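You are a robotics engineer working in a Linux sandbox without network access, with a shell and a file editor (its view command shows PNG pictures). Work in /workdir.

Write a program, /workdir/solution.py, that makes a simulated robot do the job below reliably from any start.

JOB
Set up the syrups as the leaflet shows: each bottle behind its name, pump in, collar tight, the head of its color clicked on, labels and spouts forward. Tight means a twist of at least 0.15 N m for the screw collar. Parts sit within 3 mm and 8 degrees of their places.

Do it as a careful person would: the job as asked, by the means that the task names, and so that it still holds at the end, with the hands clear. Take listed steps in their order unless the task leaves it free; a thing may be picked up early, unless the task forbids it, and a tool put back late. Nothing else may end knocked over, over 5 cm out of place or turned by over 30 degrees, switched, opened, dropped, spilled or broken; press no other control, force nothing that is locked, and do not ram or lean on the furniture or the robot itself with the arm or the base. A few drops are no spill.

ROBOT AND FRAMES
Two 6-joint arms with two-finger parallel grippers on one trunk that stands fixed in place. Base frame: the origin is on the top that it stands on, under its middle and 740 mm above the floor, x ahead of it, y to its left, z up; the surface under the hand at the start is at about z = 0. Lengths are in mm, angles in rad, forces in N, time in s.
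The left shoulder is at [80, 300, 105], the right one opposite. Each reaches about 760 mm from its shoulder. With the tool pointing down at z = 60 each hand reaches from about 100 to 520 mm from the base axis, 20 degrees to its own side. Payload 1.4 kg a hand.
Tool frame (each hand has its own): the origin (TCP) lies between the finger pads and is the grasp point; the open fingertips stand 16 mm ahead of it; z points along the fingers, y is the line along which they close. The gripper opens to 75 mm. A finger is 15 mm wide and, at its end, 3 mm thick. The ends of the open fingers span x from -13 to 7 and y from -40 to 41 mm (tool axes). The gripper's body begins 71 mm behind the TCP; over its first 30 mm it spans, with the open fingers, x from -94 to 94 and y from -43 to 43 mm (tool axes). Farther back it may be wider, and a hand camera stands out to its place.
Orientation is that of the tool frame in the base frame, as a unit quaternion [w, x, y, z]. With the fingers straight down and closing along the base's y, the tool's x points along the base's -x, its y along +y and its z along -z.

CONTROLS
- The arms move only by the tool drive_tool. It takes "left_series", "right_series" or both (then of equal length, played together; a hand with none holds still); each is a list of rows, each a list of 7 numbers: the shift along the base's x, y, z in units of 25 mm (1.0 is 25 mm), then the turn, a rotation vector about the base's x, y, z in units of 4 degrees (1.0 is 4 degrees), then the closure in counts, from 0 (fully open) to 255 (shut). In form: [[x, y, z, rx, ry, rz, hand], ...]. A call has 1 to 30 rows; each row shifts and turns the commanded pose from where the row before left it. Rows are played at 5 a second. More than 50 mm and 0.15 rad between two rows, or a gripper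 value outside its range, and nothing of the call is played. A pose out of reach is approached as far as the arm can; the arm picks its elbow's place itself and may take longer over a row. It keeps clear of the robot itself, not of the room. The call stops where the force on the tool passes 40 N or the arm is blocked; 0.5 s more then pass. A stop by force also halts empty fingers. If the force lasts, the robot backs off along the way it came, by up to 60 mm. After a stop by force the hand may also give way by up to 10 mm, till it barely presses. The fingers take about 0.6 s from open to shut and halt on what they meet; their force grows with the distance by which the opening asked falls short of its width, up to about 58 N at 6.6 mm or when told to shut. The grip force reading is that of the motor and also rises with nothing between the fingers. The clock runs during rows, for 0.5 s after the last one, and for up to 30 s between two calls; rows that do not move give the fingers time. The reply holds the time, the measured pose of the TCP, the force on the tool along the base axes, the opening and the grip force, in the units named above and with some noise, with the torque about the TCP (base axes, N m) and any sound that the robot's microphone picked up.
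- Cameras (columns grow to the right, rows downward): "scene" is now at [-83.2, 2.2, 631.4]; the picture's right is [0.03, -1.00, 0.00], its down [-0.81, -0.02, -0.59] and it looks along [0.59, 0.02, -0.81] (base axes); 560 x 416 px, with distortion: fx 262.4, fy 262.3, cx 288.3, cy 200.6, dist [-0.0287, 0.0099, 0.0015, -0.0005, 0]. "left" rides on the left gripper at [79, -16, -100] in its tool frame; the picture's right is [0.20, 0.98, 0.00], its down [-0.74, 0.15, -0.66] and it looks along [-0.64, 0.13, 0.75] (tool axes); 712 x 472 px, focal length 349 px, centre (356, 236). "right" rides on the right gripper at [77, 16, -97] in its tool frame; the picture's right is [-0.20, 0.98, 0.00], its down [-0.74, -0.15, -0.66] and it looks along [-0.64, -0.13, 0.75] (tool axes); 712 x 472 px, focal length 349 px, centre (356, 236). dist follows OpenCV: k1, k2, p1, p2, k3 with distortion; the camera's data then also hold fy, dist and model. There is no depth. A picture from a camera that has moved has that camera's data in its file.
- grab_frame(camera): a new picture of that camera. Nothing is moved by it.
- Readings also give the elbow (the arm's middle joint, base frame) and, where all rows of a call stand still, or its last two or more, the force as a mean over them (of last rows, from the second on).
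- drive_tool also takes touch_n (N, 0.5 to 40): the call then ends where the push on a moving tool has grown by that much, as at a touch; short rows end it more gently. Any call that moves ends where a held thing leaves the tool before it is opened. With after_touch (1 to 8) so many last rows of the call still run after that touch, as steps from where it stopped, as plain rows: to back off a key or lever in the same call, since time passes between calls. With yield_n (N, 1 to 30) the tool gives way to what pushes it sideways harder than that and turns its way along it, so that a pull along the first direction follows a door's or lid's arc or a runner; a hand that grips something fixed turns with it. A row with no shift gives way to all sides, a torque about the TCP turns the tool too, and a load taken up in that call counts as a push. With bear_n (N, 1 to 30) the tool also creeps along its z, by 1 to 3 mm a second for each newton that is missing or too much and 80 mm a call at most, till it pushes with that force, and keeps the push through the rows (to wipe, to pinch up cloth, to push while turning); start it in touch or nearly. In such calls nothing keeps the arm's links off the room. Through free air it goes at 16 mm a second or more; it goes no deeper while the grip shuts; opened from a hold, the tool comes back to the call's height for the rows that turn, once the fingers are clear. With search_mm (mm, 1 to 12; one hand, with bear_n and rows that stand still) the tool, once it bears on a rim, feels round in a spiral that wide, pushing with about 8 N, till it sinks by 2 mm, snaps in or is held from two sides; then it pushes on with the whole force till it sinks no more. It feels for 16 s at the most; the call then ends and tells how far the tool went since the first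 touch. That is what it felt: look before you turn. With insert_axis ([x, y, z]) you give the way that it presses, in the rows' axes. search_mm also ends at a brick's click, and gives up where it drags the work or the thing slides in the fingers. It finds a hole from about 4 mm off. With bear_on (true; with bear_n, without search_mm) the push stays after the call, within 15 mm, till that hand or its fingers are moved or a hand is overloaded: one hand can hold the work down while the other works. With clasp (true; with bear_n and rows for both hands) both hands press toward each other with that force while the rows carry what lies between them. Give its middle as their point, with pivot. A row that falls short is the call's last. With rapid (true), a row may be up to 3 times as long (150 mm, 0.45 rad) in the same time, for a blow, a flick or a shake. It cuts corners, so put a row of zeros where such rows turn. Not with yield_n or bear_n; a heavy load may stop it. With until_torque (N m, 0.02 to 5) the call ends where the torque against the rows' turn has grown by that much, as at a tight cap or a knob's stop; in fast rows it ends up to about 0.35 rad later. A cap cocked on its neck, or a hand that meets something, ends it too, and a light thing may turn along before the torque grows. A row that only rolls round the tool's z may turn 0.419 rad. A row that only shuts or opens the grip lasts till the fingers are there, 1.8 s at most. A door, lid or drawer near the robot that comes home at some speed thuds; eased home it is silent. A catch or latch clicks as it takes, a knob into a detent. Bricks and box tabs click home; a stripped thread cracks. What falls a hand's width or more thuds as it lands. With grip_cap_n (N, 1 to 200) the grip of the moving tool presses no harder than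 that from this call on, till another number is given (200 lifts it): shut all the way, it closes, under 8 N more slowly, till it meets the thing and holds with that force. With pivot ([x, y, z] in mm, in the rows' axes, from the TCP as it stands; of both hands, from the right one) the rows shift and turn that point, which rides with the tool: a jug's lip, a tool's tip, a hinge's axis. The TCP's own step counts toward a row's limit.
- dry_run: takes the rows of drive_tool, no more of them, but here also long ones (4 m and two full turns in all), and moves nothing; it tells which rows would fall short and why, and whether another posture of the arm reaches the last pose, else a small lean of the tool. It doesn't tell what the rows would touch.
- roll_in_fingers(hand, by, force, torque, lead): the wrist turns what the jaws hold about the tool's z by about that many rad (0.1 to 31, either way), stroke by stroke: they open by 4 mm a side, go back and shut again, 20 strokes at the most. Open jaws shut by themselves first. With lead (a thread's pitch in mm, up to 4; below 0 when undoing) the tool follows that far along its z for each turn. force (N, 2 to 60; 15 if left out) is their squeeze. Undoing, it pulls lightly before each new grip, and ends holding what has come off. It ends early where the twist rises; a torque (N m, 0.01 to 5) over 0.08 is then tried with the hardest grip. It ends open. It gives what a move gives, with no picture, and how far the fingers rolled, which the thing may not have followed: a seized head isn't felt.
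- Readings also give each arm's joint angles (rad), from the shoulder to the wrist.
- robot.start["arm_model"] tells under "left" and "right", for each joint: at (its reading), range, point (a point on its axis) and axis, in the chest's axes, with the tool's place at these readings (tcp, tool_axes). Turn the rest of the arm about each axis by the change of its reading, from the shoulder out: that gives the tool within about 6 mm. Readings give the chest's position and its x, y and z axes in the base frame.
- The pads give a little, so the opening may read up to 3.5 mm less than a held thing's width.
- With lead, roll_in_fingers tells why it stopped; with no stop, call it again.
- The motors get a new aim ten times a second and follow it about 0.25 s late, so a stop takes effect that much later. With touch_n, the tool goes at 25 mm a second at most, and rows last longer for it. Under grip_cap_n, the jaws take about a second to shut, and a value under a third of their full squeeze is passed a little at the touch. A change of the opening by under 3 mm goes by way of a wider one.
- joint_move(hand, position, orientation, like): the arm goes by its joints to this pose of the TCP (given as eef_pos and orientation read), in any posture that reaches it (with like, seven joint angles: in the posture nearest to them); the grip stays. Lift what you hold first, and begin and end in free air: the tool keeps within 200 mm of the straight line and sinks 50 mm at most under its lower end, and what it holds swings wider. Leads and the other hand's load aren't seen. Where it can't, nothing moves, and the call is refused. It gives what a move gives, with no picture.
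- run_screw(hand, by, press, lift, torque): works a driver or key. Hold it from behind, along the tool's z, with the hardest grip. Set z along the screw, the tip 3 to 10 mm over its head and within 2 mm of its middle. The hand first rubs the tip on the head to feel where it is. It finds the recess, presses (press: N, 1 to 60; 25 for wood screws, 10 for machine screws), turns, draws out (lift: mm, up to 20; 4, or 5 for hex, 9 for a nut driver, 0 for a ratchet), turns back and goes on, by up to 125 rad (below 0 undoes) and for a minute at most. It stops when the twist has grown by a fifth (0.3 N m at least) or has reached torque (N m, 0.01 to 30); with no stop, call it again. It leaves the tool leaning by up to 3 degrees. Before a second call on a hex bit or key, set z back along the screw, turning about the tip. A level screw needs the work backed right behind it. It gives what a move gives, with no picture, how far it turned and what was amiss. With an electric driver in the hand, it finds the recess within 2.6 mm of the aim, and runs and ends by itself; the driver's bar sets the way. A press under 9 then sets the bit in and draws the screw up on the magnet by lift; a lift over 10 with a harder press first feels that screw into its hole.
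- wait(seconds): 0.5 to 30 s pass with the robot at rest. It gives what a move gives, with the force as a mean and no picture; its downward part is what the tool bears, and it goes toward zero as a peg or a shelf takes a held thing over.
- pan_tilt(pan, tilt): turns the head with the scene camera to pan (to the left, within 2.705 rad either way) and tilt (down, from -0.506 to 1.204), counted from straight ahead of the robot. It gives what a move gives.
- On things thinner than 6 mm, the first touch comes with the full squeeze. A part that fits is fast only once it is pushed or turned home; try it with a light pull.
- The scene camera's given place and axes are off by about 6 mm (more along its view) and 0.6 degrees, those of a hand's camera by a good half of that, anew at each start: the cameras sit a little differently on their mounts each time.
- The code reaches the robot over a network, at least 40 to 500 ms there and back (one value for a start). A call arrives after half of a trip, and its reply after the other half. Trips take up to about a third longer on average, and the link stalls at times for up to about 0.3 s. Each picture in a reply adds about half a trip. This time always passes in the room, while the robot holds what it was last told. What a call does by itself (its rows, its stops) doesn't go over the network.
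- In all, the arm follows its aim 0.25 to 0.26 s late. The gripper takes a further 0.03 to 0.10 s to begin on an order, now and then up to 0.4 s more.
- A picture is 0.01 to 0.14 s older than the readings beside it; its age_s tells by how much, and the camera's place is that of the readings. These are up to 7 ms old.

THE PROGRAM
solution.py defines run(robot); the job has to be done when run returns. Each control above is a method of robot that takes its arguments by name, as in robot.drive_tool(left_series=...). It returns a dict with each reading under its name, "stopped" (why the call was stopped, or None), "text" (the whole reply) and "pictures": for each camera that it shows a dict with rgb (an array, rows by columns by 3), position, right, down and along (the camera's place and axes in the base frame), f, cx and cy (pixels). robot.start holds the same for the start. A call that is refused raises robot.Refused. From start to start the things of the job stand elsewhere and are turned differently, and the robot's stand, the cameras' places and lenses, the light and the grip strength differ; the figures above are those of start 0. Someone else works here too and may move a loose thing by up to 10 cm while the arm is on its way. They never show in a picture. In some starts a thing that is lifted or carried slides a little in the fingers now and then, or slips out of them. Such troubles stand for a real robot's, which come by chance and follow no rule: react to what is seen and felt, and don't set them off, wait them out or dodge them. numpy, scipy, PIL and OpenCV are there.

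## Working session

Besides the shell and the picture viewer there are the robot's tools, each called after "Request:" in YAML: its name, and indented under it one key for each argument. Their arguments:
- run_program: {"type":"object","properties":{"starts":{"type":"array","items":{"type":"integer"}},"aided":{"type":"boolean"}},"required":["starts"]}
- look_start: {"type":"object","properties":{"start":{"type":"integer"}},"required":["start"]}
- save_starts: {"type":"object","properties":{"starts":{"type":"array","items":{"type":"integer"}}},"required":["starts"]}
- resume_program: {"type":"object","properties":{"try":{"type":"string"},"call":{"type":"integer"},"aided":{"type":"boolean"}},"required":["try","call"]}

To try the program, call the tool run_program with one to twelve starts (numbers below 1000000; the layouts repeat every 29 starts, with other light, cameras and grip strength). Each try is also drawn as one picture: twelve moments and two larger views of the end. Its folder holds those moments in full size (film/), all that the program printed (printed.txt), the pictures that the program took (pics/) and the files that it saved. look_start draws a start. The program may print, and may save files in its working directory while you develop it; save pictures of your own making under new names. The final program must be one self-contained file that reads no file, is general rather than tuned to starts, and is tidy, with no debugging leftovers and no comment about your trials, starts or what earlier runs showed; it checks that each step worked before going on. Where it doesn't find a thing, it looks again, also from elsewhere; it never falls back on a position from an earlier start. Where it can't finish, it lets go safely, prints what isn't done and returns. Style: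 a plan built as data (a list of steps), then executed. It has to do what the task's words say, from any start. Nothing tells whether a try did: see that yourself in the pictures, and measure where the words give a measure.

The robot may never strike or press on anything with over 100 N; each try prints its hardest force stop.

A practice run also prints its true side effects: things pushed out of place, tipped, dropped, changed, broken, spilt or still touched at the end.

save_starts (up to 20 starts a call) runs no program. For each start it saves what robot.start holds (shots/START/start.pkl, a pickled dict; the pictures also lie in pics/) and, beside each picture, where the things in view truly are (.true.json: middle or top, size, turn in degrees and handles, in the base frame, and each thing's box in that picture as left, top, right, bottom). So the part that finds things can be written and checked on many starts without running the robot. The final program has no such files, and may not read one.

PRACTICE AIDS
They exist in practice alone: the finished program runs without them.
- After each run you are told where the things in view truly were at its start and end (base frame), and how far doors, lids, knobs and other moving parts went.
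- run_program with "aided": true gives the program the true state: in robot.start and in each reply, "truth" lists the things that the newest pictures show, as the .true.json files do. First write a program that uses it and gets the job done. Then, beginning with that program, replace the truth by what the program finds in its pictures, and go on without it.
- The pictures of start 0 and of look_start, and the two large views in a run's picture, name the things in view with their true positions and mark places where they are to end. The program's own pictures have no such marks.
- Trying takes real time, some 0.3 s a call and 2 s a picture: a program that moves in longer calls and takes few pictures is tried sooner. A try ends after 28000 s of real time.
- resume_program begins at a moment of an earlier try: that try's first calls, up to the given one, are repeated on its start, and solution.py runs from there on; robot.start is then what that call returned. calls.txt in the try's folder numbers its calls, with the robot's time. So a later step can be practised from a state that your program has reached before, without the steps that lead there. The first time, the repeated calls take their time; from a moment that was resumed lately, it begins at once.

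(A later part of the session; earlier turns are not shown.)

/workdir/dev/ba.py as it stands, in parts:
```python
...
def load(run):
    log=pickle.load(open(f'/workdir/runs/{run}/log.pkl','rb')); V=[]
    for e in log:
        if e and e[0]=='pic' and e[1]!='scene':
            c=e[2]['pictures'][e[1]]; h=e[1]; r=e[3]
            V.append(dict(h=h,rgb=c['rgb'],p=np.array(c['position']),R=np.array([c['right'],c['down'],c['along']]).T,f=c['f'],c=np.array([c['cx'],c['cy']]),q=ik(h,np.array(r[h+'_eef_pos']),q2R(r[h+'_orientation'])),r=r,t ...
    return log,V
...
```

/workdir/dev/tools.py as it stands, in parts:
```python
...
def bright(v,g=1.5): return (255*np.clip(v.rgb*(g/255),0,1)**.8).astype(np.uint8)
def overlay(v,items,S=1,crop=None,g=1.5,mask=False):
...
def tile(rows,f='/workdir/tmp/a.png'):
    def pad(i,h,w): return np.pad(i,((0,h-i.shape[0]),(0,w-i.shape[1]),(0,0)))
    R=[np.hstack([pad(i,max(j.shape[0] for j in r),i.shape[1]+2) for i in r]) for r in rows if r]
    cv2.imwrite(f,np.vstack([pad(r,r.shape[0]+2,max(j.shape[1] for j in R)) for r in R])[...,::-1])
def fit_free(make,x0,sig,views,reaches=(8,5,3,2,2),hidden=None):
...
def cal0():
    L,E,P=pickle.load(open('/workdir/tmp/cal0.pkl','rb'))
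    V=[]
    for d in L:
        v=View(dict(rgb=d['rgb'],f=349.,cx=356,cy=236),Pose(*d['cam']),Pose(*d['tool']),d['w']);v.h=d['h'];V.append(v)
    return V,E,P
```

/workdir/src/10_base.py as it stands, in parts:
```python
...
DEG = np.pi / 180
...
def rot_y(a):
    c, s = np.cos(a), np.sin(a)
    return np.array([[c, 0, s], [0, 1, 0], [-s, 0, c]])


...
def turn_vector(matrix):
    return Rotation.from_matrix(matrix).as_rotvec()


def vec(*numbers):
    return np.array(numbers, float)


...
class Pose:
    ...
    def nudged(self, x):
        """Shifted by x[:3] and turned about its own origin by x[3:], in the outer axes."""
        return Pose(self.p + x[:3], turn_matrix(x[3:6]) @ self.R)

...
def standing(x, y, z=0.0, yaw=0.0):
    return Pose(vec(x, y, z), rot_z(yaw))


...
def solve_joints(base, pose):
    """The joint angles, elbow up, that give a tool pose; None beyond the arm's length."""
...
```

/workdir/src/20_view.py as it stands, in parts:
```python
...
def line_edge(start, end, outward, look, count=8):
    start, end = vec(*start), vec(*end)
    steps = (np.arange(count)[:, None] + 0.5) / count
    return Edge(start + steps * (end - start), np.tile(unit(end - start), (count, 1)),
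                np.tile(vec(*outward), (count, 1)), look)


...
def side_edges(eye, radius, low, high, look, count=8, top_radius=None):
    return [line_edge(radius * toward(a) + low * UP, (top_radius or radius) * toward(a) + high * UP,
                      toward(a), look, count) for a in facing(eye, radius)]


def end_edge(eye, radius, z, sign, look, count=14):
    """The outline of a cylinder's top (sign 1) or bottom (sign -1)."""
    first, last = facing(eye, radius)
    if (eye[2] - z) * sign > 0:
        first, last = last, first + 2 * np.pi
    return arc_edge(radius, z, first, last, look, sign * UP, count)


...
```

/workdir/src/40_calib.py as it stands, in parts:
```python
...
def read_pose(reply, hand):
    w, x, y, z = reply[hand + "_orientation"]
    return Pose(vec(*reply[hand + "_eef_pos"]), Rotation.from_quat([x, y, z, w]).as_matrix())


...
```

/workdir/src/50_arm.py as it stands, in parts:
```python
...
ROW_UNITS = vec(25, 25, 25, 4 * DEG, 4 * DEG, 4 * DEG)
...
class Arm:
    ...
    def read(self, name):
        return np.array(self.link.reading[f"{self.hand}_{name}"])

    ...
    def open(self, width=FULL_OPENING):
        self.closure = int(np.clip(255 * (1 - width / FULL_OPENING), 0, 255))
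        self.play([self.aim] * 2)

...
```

View /workdir/tmp/a.png

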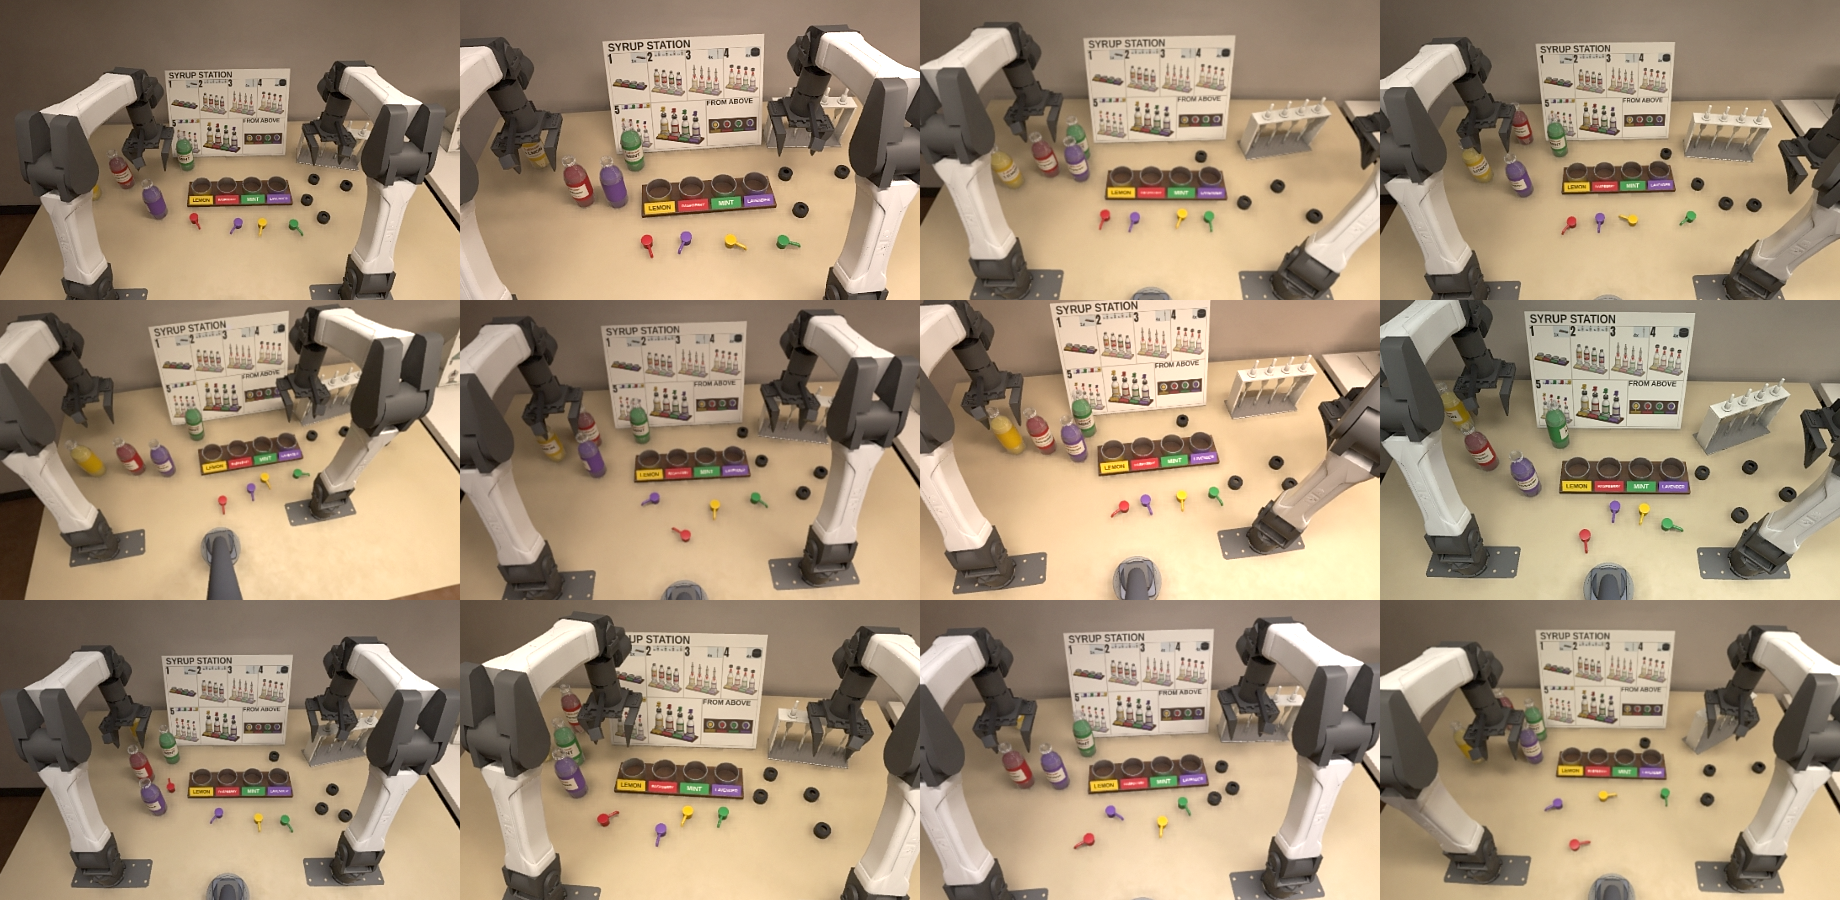

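```bash
cd /workdir; cat > tmp/f.py <<'E'
exec(open('/workdir/dev/tools.py').read())
for run,h in (('009_start0','right'),('009_start0','left')):
    log=pickle.load(open(f'runs/{run}/log.pkl','rb'))
    base=vec(60,300 if h=='left' else -300,105)
    o=read_pose(log[0][2],h);qo=solve_joints(base,o);qm=qo
    print(run,h,len(log))
    for i,(n,k,r) in enumerate(log):
        if n=='drive_tool' and h+'_series' in k:
            for row in k[h+'_series']: o=o.nudged(np.array(row[:6])*ROW_UNITS)
            q2=solve_joints(base,o);m2=solve_joints(base,read_pose(r,h))
            print(i,'dcmd',((q2-qo)/DEG).round(1),'lag',(q2-m2)/DEG,'xyz',(read_pose(r,h).p-o.p).round(1),len(k[h+'_series']));qo,qm=q2,m2
E
python3 tmp/f.py | cut -c1-170
```

```text
009_start0 right 83
2 dcmd [  0.6 -23.4  -5.7  -3.2   0.1  -3.3] lag [-0.01 -0.04 -0.26 -0.22  0.1  -0.41] xyz [-1.3  0.6 -2. ] 9
3 dcmd [ 28.5  -3.1  26.1 -15.2 -13.3 -28.8] lag [ 0.18  0.2  -0.03 -0.44 -0.47 -0.46] xyz [-1.  -2.6 -0. ] 13
31 dcmd [-31.7   9.6 -16.1 -19.4  -4.   13.2] lag [ 0.12  0.44 -0.57 -0.33  0.26  0.62] xyz [-3.2 -0.3 -2.2] 11
33 dcmd [-0. -0.  0.  0. -0.  0.] lag [ 0.07  0.43 -0.59 -0.22  0.18  0.22] xyz [-3.   0.1 -2.1] 2
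34 dcmd [ 4.8 10.1 -1.9 -9.5  3.7  3.4] lag [ 0.12 -0.09 -0.   -0.88  0.62  0.66] xyz [-2.7  0.3 -2.9] 8
35 dcmd [ 0.1 -0.2  9.3 -9.7  0.5  0.5] lag [ 0.27 -0.06 -0.03 -0.65  0.56  0.77] xyz [-1.9 -1.  -2.3] 6
36 dcmd [ 0.2 -0.1  0.2 -0.1  0.1  0.1] lag [ 0.37 -0.25  0.34 -0.83  0.73  0.78] xyz [-1.  -1.2 -1.4] 2
37 dcmd [ 0.1 -0.1  0.3 -0.1  0.1  0.1] lag [ 0.27 -0.1   0.02 -0.7   0.63  0.71] xyz [-1.9 -0.8 -2.3] 2
38 dcmd [ 0. -0.  0.  0. -0.  0.] lag [ 0.17 -0.09  0.1  -0.09  0.53  0.64] xyz [ 0.2 -0.2  0. ] 3
40 dcmd [ -0.1   5.2 -37.8  32.7  -0.1  -0.1] lag [ 0.19  0.15 -0.4   0.77  0.41  0.44] xyz [ 1.5 -0.5  0.7] 13
42 dcmd [44.7 -2.7 -5.9  9.  18.3 16.3] lag [-0.37  0.21 -0.23  0.62 -0.    0.2 ] xyz [-1.   2.3  1.6] 12
43 dcmd [-0.5 -0.2  0.3 -0.2 -0.4 -0.3] lag [-0.53  0.26 -0.22  0.62 -0.35 -0.04] xyz [-1.3  2.4  2.1] 2
44 dcmd [-0.2 -0.1  0.2 -0.2 -0.2 -0.1] lag [-0.44  0.12  0.1   0.39 -0.47 -0.18] xyz [-0.7  1.8  2.6] 2
47 dcmd [  0.1  -4.7  14.8 -10.1   0.1   0. ] lag [-0.08  0.24  0.5   5.84 -0.41 -0.1 ] xyz [12.1 12.2 22.7] 6
49 dcmd [ 0.  -0.9  3.2 -2.4  0.   0. ] lag [-0.08  0.08  0.68  7.67 -0.6  -0.16] xyz [16.5 16.1 28.9] 4
50 dcmd [ 0.  -0.8  3.1 -2.3  0.   0. ] lag [-0.1   0.19  0.85  8.96 -0.65 -0.14] xyz [18.8 18.6 35.4] 4
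51 dcmd [ 0.  -0.7  3.  -2.3  0.   0. ] lag [-0.09  0.26  0.51 10.43 -0.58 -0.53] xyz [20.8 21.4 38.2] 4
52 dcmd [ 0.  -0.6  2.9 -2.3  0.   0. ] lag [ 0.01  0.05  0.33  6.45  0.66 -3.09] xyz [10.6 17.5 22.1] 4
53 dcmd [ 0.  -0.5  2.8 -2.2  0.   0. ] lag [ 0.02 -0.08 -0.1   0.92  0.33 -0.51] xyz [1.1 3.  1.4] 4
54 dcmd [ 0.  -0.4  2.7 -2.2  0.   0. ] lag [-0.07 -0.08 -0.12 -0.54  0.17 -0.47] xyz [-2.2 -0.4 -2.9] 4
55 dcmd [ 0.  -0.3  2.6 -2.2  0.   0. ] lag [ 0.01  0.05 -0.28 -0.5   0.24 -0.42] xyz [-2.3 -1.1 -3.2] 4
56 dcmd [ 0.  -0.3  2.5 -2.2  0.   0. ] lag [-0.15 -0.05 -0.13 -0.53  0.18 -0.38] xyz [-2.6 -0.1 -2.8] 4
57 dcmd [ 0.  -0.1  0.7 -0.7  0.   0. ] lag [-0.18 -0.06 -0.1  -0.55  0.15 -0.4 ] xyz [-2.7  0.  -2.7] 2
58 dcmd [ 0.  -0.1  0.7 -0.7  0.   0. ] lag [-0.17  0.05 -0.21 -0.54  0.16 -0.39] xyz [-3.  -0.4 -2.8] 2
59 dcmd [ 0.  -0.   0.7 -0.7  0.   0. ] lag [-0.19  0.19 -0.09 -0.31  0.04 -0.4 ] xyz [-2.3  0.1 -0.3] 2
60 dcmd [ 0.  -0.   0.7 -0.7  0.   0. ] lag [-0.2   0.32 -0.01  0.26  0.06 -0.48] xyz [-1.2  1.5  2.7] 2
62 dcmd [ 0. -0.  0.  0.  0. -0.] lag [-0.18  0.24 -0.21  0.25  0.09 -0.43] xyz [-1.4  1.1  0.7] 2
63 dcmd [ -0.1   1.7 -12.9  11.2  -0.1  -0.1] lag [-0.13  0.17 -0.33  1.09 -0.04 -0.43] xyz [0.8 2.5 1.9] 7
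66 dcmd [-0. -0.  0.  0.  0. -0.] lag [-0.03  0.03  0.    0.56  0.2  -0.38] xyz [0.4 2.  1.8] 2
67 dcmd [  6.3 -10.8  38.3  -3.   -2.4   2.5] lag [-0.23 -0.    0.17 -0.32 -0.27  0.36] xyz [-0.3 -0.4  0.5] 13
69 dcmd [ 2.8 -0.6  2.8 -2.2  1.   3.1] lag [ 0.15 -0.11 -0.17 -0.17  0.56  0.78] xyz [-1.3 -1.2 -1.6] 5
70 dcmd [ 0.5  2.6  5.2 -8.   0.9  0.5] lag [ 0.09  0.18  0.24 -0.82  0.53  0.66] xyz [-1.5 -1.1  0.9] 5
71 dcmd [-0.   0.2  0.3 -0.5 -0.  -0. ] lag [ 0.12  0.06  0.19 -0.57  0.45  0.56] xyz [-1.  -0.8  0.5] 2
73 dcmd [ 0.  0.  0.  0. -0. -0.] lag [ 0.28 -0.09  0.02 -0.15  0.13  0.43] xyz [ 0.6 -1.2 -0.5] 3
75 dcmd [ -0.6   1.2 -51.3  50.   -0.2  -0.5] lag [ 0.14  0.31 -0.19  0.43  0.24  0.53] xyz [0.6 0.3 0.8] 11
77 dcmd [-10.4  32.6 -34.3   2.1  -4.6  -9.7] lag [ 0.01  1.11 -1.86  1.72 -0.31 -0.55] xyz [ 0.8  0.  -0.2] 14
78 dcmd [ 0.   0.1 -0.3  0.2  0.   0. ] lag [-0.05  0.62 -1.02  1.27 -0.28 -0.51] xyz [1.2 1.1 0.4] 2
79 dcmd [-0.  -0.2  0.3 -0.1 -0.  -0. ] lag [-0.09  0.45 -0.78  1.2  -0.3  -0.55] xyz [1.4 1.7 0.4] 2
80 dcmd [-0.  -0.2  0.3 -0.1 -0.  -0. ] lag [-0.06  0.37 -0.64  1.11 -0.41 -0.6 ] xyz [1.8 1.4 0.5] 2
009_start0 left 83
1 dcmd [  0.1 -23.9   4.  -10.8   0.2  -0.9] lag [ 0.14 -0.55  0.43 -1.15  0.02 -0.21] xyz [-2.3 -0.6 -2.4] 8
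4 dcmd [-10.9 -29.4  32.2 -10.7  -0.4  -0.8] lag [-0.27 -0.03 -0.15 -0.51 -0.66 -0.64] xyz [-2.2  0.1 -2. ] 7
6 dcmd [  1.3   4.8   4.5 -10.    0.3   0.6] lag [ 0.23 -0.28  0.34 -0.94 -0.08  0.02] xyz [-2.4 -1.  -1. ] 6
7 dcmd [ 0.5 -1.4  9.6 -8.4  0.6  0.7] lag [ 0.11 -0.01  0.05 -0.65  0.42  0.58] xyz [-2.1  0.6 -1.1] 6
8 dcmd [-0.3  0.  -0.   0.  -0.2 -0.2] lag [-0.06 -0.11  0.14 -0.74  0.12  0.27] xyz [-2.1  0.8 -1.1] 2
9 dcmd [-0.1  0.  -0.   0.  -0.1 -0.1] lag [-0.05 -0.    0.04 -0.63  0.14  0.27] xyz [-2.1  0.8 -1.1] 2
10 dcmd [0. 0. 0. 0. 0. 0.] lag [ 0.33  0.23 -0.22  0.09  0.65  0.09] xyz [-0.6  0.3 -0.2] 3
11 dcmd [ -0.1   2.4 -15.2  12.8  -0.   -0. ] lag [ 0.12 -0.02 -0.33 -0.61  0.42 -0.02] xyz [-2.9  1.2 -3.4] 8
13 dcmd [-26.8   6.6  -5.   -0.8  -3.7  -5.5] lag [ 0.26  0.18 -0.63 -1.67 -0.03 -0.17] xyz [-7.4  3.9 -6.4] 8
14 dcmd [-12.9  26.1 -22.9  -5.6   4.6   4.9] lag [-0.01  0.21 -0.43 -1.97  0.39  0.65] xyz [-5.2  7.2 -5.5] 9
15 dcmd [-0.5  0.1  0.1 -0.3  0.1  0.8] lag [ 0.01  0.35 -0.59 -1.7   0.46  0.35] xyz [-4.7  7.1 -5. ] 2
18 dcmd [-0.  -0.4  2.5 -2.1 -0.  -0. ] lag [ 0.04  0.01 -0.35 -1.72  0.4   0.3 ] xyz [-4.3  6.  -5.9] 3
19 dcmd [-0.  -0.3  2.4 -2.1 -0.  -0. ] lag [-0.1  -0.18 -0.4  -1.32  0.26  0.21] xyz [-2.7  5.4 -6.8] 3
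20 dcmd [-0.  -0.2  2.3 -2.1 -0.  -0. ] lag [-0.09 -0.1  -0.46 -1.32  0.3   0.31] xyz [-3.   5.6 -6.6] 3
21 dcmd [-0.  -0.1  2.2 -2.1 -0.  -0. ] lag [-0.08  0.13 -0.42 -1.35  0.39  0.25] xyz [-3.   6.  -4.7] 3
22 dcmd [-0.  -0.   0.7 -0.7 -0.  -0. ] lag [-0.09  0.26 -0.43 -0.16  0.15  0.14] xyz [-0.7  2.4 -1.3] 2
23 dcmd [-0.  -0.   0.7 -0.7 -0.  -0. ] lag [ 0.07  0.24 -0.15  0.44  0.23  0.23] xyz [ 0.5 -0.7  1.7] 2
24 dcmd [-0.  -0.   0.7 -0.7 -0.  -0. ] lag [0.06 0.31 0.14 0.51 0.16 0.21] xyz [ 1.2 -1.7  4.4] 2
26 dcmd [ 0. -0.  0.  0. -0.  0.] lag [ 0.06  0.18 -0.06  0.76  0.11  0.23] xyz [ 1.3 -2.   2.6] 2
27 dcmd [  0.    0.9 -10.2   9.3   0.    0. ] lag [ 0.18 -0.05  0.1   0.55  0.17  0.26] xyz [ 0.7 -2.5  1.5] 6
29 dcmd [  4.8 -27.2  29.1   3.9   5.1   7.4] lag [ 0.43 -0.13  0.31  0.51  0.69  0.76] xyz [ 1.5 -2.7  2.1] 8
30 dcmd [-0. -0.  0.  0.  0. -0.] lag [0.43 0.01 0.13 0.32 0.64 0.83] xyz [ 0.3 -1.8  1.3] 2
```

```bash
cd /workdir; rm -f tmp/a.png; cat > tmp/f.py <<'E'
exec(open('/workdir/dev/tools.py').read())
V,E,P=cal0();print(len(V))
tile([[bright(V[i],1.3)[::-1,::-1] for i in r] for r in ((52,53),(54,55),(56,57))])
for s in range(29):
    st=pickle.load(open(f'shots/{s}/start.pkl','rb'))
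    print(s,[(st[h+'_eef_pos'],(turn_vector(read_pose(st,h).R@rot_y(np.pi))/DEG).round()) for h in('left','right')],st['head pan, tilt'])
E
python3 tmp/f.py
```

```text
91
0 [([399.8, 297.4, 122.5], array([-0., -0.,  0.])), ([308.9, -296.9, 121.8], array([ 0., -0., -0.]))] [0.028, 0.937]
1 [([389.5, 218.0, 130.1], array([-1., -0., -1.])), ([399.6, -297.4, 130.7], array([ 0., -0., -0.]))] [-0.019, 0.85]
2 [([399.3, 297.3, 134.6], array([-0., -0.,  0.])), ([308.7, -296.0, 133.6], array([ 1., -0., -0.]))] [0.026, 0.967]
3 [([399.3, 296.2, 134.0], array([-0., -0.,  0.])), ([400.0, -296.5, 130.5], array([ 0., -0., -1.]))] [-0.086, 0.871]
4 [([308.8, 297.1, 130.1], array([-0., -0.,  0.])), ([308.7, -296.9, 129.3], array([ 0., -0., -0.]))] [0.106, 0.991]
5 [([398.9, 296.7, 122.9], array([-0., -0.,  0.])), ([309.0, -555.3, 132.1], array([-0., -0., -0.]))] [0.003, 0.937]
6 [([399.6, 296.2, 121.6], array([-0., -0.,  0.])), ([308.8, -297.0, 121.0], array([ 0., -0., -0.]))] [-0.033, 0.979]
7 [([399.7, 296.8, 130.7], array([-0., -0.,  0.])), ([399.2, -298.5, 130.6], array([-0., -0., -1.]))] [-0.227, 0.998]
8 [([398.9, 298.1, 131.3], array([-0., -0., -0.])), ([247.9, -484.0, 130.9], array([-0.,  1., -0.]))] [-0.03, 0.904]
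9 [([400.0, 296.3, 129.8], array([-1., -0.,  0.])), ([399.5, -296.7, 130.8], array([ 0., -0., -0.]))] [-0.248, 0.792]
10 [([400.1, 296.4, 130.6], array([-0., -0.,  0.])), ([399.8, -297.9, 130.7], array([ 0., -0.,  0.]))] [-0.054, 0.871]
11 [([399.9, 296.7, 123.7], array([-0., -0.,  0.])), ([308.4, -296.5, 122.9], array([ 1., -0., -0.]))] [-0.182, 1.086]
12 [([399.2, 297.2, 124.2], array([-0., -0.,  0.])), ([319.1, -246.0, 126.1], array([-1., -5.,  1.]))] [-0.003, 1.004]
13 [([397.3, 300.5, 133.8], array([ 0.,  0., -1.])), ([399.4, -296.1, 135.3], array([ 0., -0., -0.]))] [0.173, 0.909]
14 [([399.8, 297.0, 138.8], array([-0., -0.,  0.])), ([399.6, -296.5, 130.7], array([ 0., -0., -0.]))] [-0.061, 0.944]
15 [([399.7, 296.7, 132.0], array([-0., -0.,  0.])), ([399.6, -297.3, 130.9], array([ 0., -0., -0.]))] [0.03, 0.819]
16 [([399.2, 297.0, 134.4], array([-0., -0.,  1.])), ([399.9, -296.9, 130.6], array([ 0., -0., -0.]))] [-0.113, 0.902]
17 [([399.7, 296.7, 114.9], array([-0., -0.,  0.])), ([201.8, -516.7, 130.8], array([ 0.,  0., -0.]))] [-0.124, 1.042]
18 [([400.1, 296.2, 130.3], array([-0., -0.,  0.])), ([399.8, -296.9, 130.5], array([ 0., -0., -0.]))] [-0.007, 0.908]
19 [([399.6, 298.9, 133.7], array([ 0., -0.,  1.])), ([399.4, -296.5, 134.3], array([ 1., -0., -1.]))] [-0.038, 0.941]
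20 [([399.4, 296.9, 124.3], array([-0., -0.,  0.])), ([244.7, -491.0, 124.1], array([-1., -0., -0.]))] [0.002, 1.021]
21 [([389.6, 218.7, 133.2], array([-0., -0., -1.])), ([399.3, -296.4, 133.1], array([ 0., -0., -0.]))] [-0.014, 0.937]
22 [([308.6, 296.7, 129.5], array([-0., -0.,  1.])), ([308.3, -296.9, 130.4], array([ 0., -0., -0.]))] [0.0, 0.939]
23 [([399.4, 296.6, 124.1], array([-0., -0.,  0.])), ([399.2, -296.2, 145.8], array([ 1., -0., -0.]))] [0.003, 0.934]
24 [([399.3, 296.4, 130.4], array([-0., -0.,  0.])), ([389.9, -218.3, 130.8], array([ 1., -0.,  0.]))] [-0.016, 0.974]
25 [([389.7, 219.2, 134.8], array([-0., -0., -1.])), ([400.0, -297.9, 119.3], array([ 0., -0., -1.]))] [0.065, 0.913]
26 [([399.6, 296.8, 130.3], array([-0., -0.,  0.])), ([400.0, -297.1, 130.6], array([ 0., -0., -0.]))] [-0.082, 0.916]
27 [([389.4, 218.8, 130.4], array([-1., -0., -0.])), ([399.7, -296.8, 130.5], array([ 0., -0., -0.]))] [-0.021, 0.791]
28 [([308.7, 296.3, 129.8], array([-0., -0.,  0.])), ([399.8, -297.4, 130.4], array([ 0., -0.,  0.]))] [0.03, 0.96]
```

View /workdir/tmp/a.png

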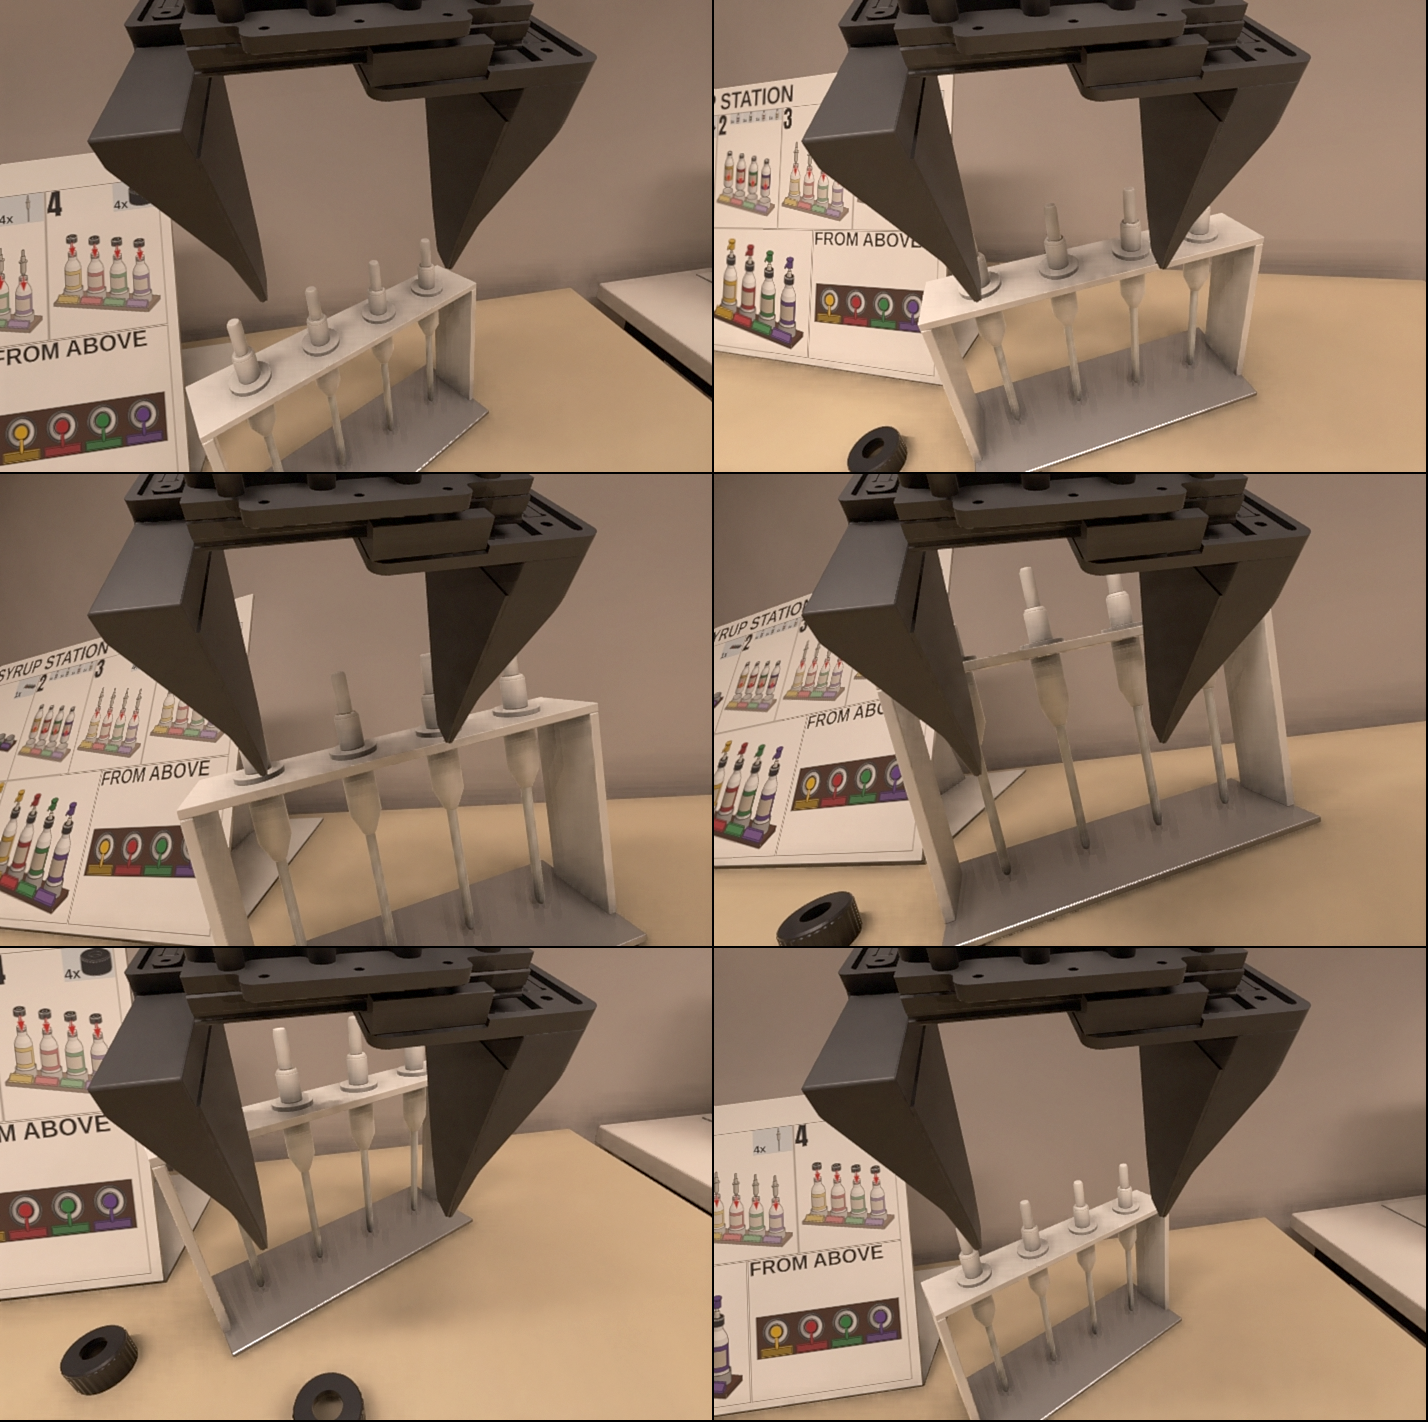

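```bash
cd /workdir; rm -f tmp/a.png; cat > tmp/f.py <<'E'
exec(open('/workdir/dev/tools.py').read())
V,E,P=cal0();W=V[52:58]
def stand(x):
    X,Y,yaw,bh,bz,th,tz,tt,sh,L,st=x
    def shape(eye):
        e=[]
        f=np.sign(eye[0])
        e+=[line_edge((f*bh,-108,0),(f*bh,108,0),(f,0,-1),'any',16),line_edge((-f*bh,-100,bz),(-f*bh,100,bz),(-f,0,1),'any',16)]
        e+=[line_edge((f*th,-100,tz-tt),(f*th,100,tz-tt),(f,0,-1),'any',16),line_edge((-f*th,-108,tz),(-f*th,108,tz),(-f,0,1),'any',16)]
        for s in(1,-1):
            e+=[line_edge((-th,s*L,tz),(th,s*L,tz),(0,s,1),'any',5),line_edge((f*sh,s*L,8),(f*sh,s*L,128),(0,s,0),'any',10),line_edge((f*sh,s*(L-st),8),(f*sh,s*(L-st),128),(0,s,0),'any',10)]
            y=s*L if eye[1]*s>L else s*(L-st)
            e+=[line_edge((-f*sh,y,8),(-f*sh,y,110),(0,s,0),'any',10)]
        return e
    return shape,standing(X,Y,0,yaw*DEG)
x=fit_free(stand,[506,-310,29,40,3,20,135,4,20,110,4],[4,4,2,2,1,2,1,1,2,2,1],W,(10,8,5,3,2,2));print(x)
def pump(x,c):
    X,Y,rt,rb,rf,rs,rm,z1,z2,z3,z4=x
    def shape(eye):
        return side_edges(eye,rt,4,72,'any',12)+side_edges(eye,rt,z1,z2,'any',4,rb)+side_edges(eye,rb,90,110,'any',5)+side_edges(eye,rs,131,146,'any',5)+side_edges(eye,rm,151,168,'any',5)+[end_edge(eye,rf,z3,-1,'any'),end_edge(eye,rm-1,z4,1,'any',4)]
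    return shape,standing(X,Y,9)
it=[stand(x)]
for k in range(4):
    c=stand(x)[1](vec(0,75-50*k,0))
    y=fit_free(lambda y:pump(y,c),[*c[:2],3,9,13,7,4,74,88,126,170],[1,1,.5,.5,.5,.5,.5,2,2,1,1],W,(4,3,2,2));print(y,c);it.append(pump(y,c))
def leaf(x):
    X,Y,yaw,hw,d,h=x
    def shape(eye):
        return [line_edge((-d,-hw,0),(-d,hw,0),(-1,0,-1),'any',20),line_edge((0,-hw,h),(0,hw,h),(0,0,1),'any',20)]+[line_edge((-d,s*hw,0),(0,s*hw,h),(0,s,0),'any',14) for s in(1,-1)]
    return shape,standing(X,Y,0,yaw*DEG)
Q=P[(P[:,2]>30)&(P[:,0]>480)&(abs(P[:,1]-40)<150)];A=np.c_[Q[:,1:],np.ones(len(Q))]
for _ in range(4):
    c=np.linalg.lstsq(A,Q[:,0],rcond=None)[0];r=abs(A@c-Q[:,0]);k=r<2.5*np.median(r);A,Q=A[k],Q[k]
print(c,len(Q))
y=fit_free(leaf,[586,47,-c[0]/DEG,210,96,265],[5,5,2,3,3,3],V[:30]+W,(14,10,8,5,3,2,2));print(y);it.append(leaf(y))
tile([[overlay(V[i],it,1.4) for i in r] for r in ((53,55),(57,8))])
E
python3 tmp/f.py
```

```text
  support 0.94 med 0.34 [ 507.33 -310.03   29.85   38.74    4.86   22.16  134.87    4.3    21.65  110.49    5.47]
  support 0.91 med 0.24 [ 469.79 -244.7     2.83    8.38   13.18    6.86    4.05   76.26   89.13  126.37  170.06] [ 470.01 -244.98    0.  ]
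  support 0.94 med 0.38 [ 494.66 -288.21    2.86    8.66   13.28    6.81    3.98   77.47   90.6   126.57  170.01] [ 494.89 -288.35    0.  ]
  support 0.95 med 0.37 [ 519.32 -331.8     2.94    8.58   13.26    6.81    3.74   77.2    90.16  126.64  170.54] [ 519.77 -331.71    0.  ]
  support 0.91 med 0.32 [ 544.97 -375.49    2.94    8.88   13.27    6.82    3.85   76.52   90.46  126.31  169.91] [ 544.66 -375.08    0.  ]
[ -0.     0.58 485.97] 278
  support 0.68 med 0.90 [626.15  47.96   0.48 209.67 132.54 263.93]
```

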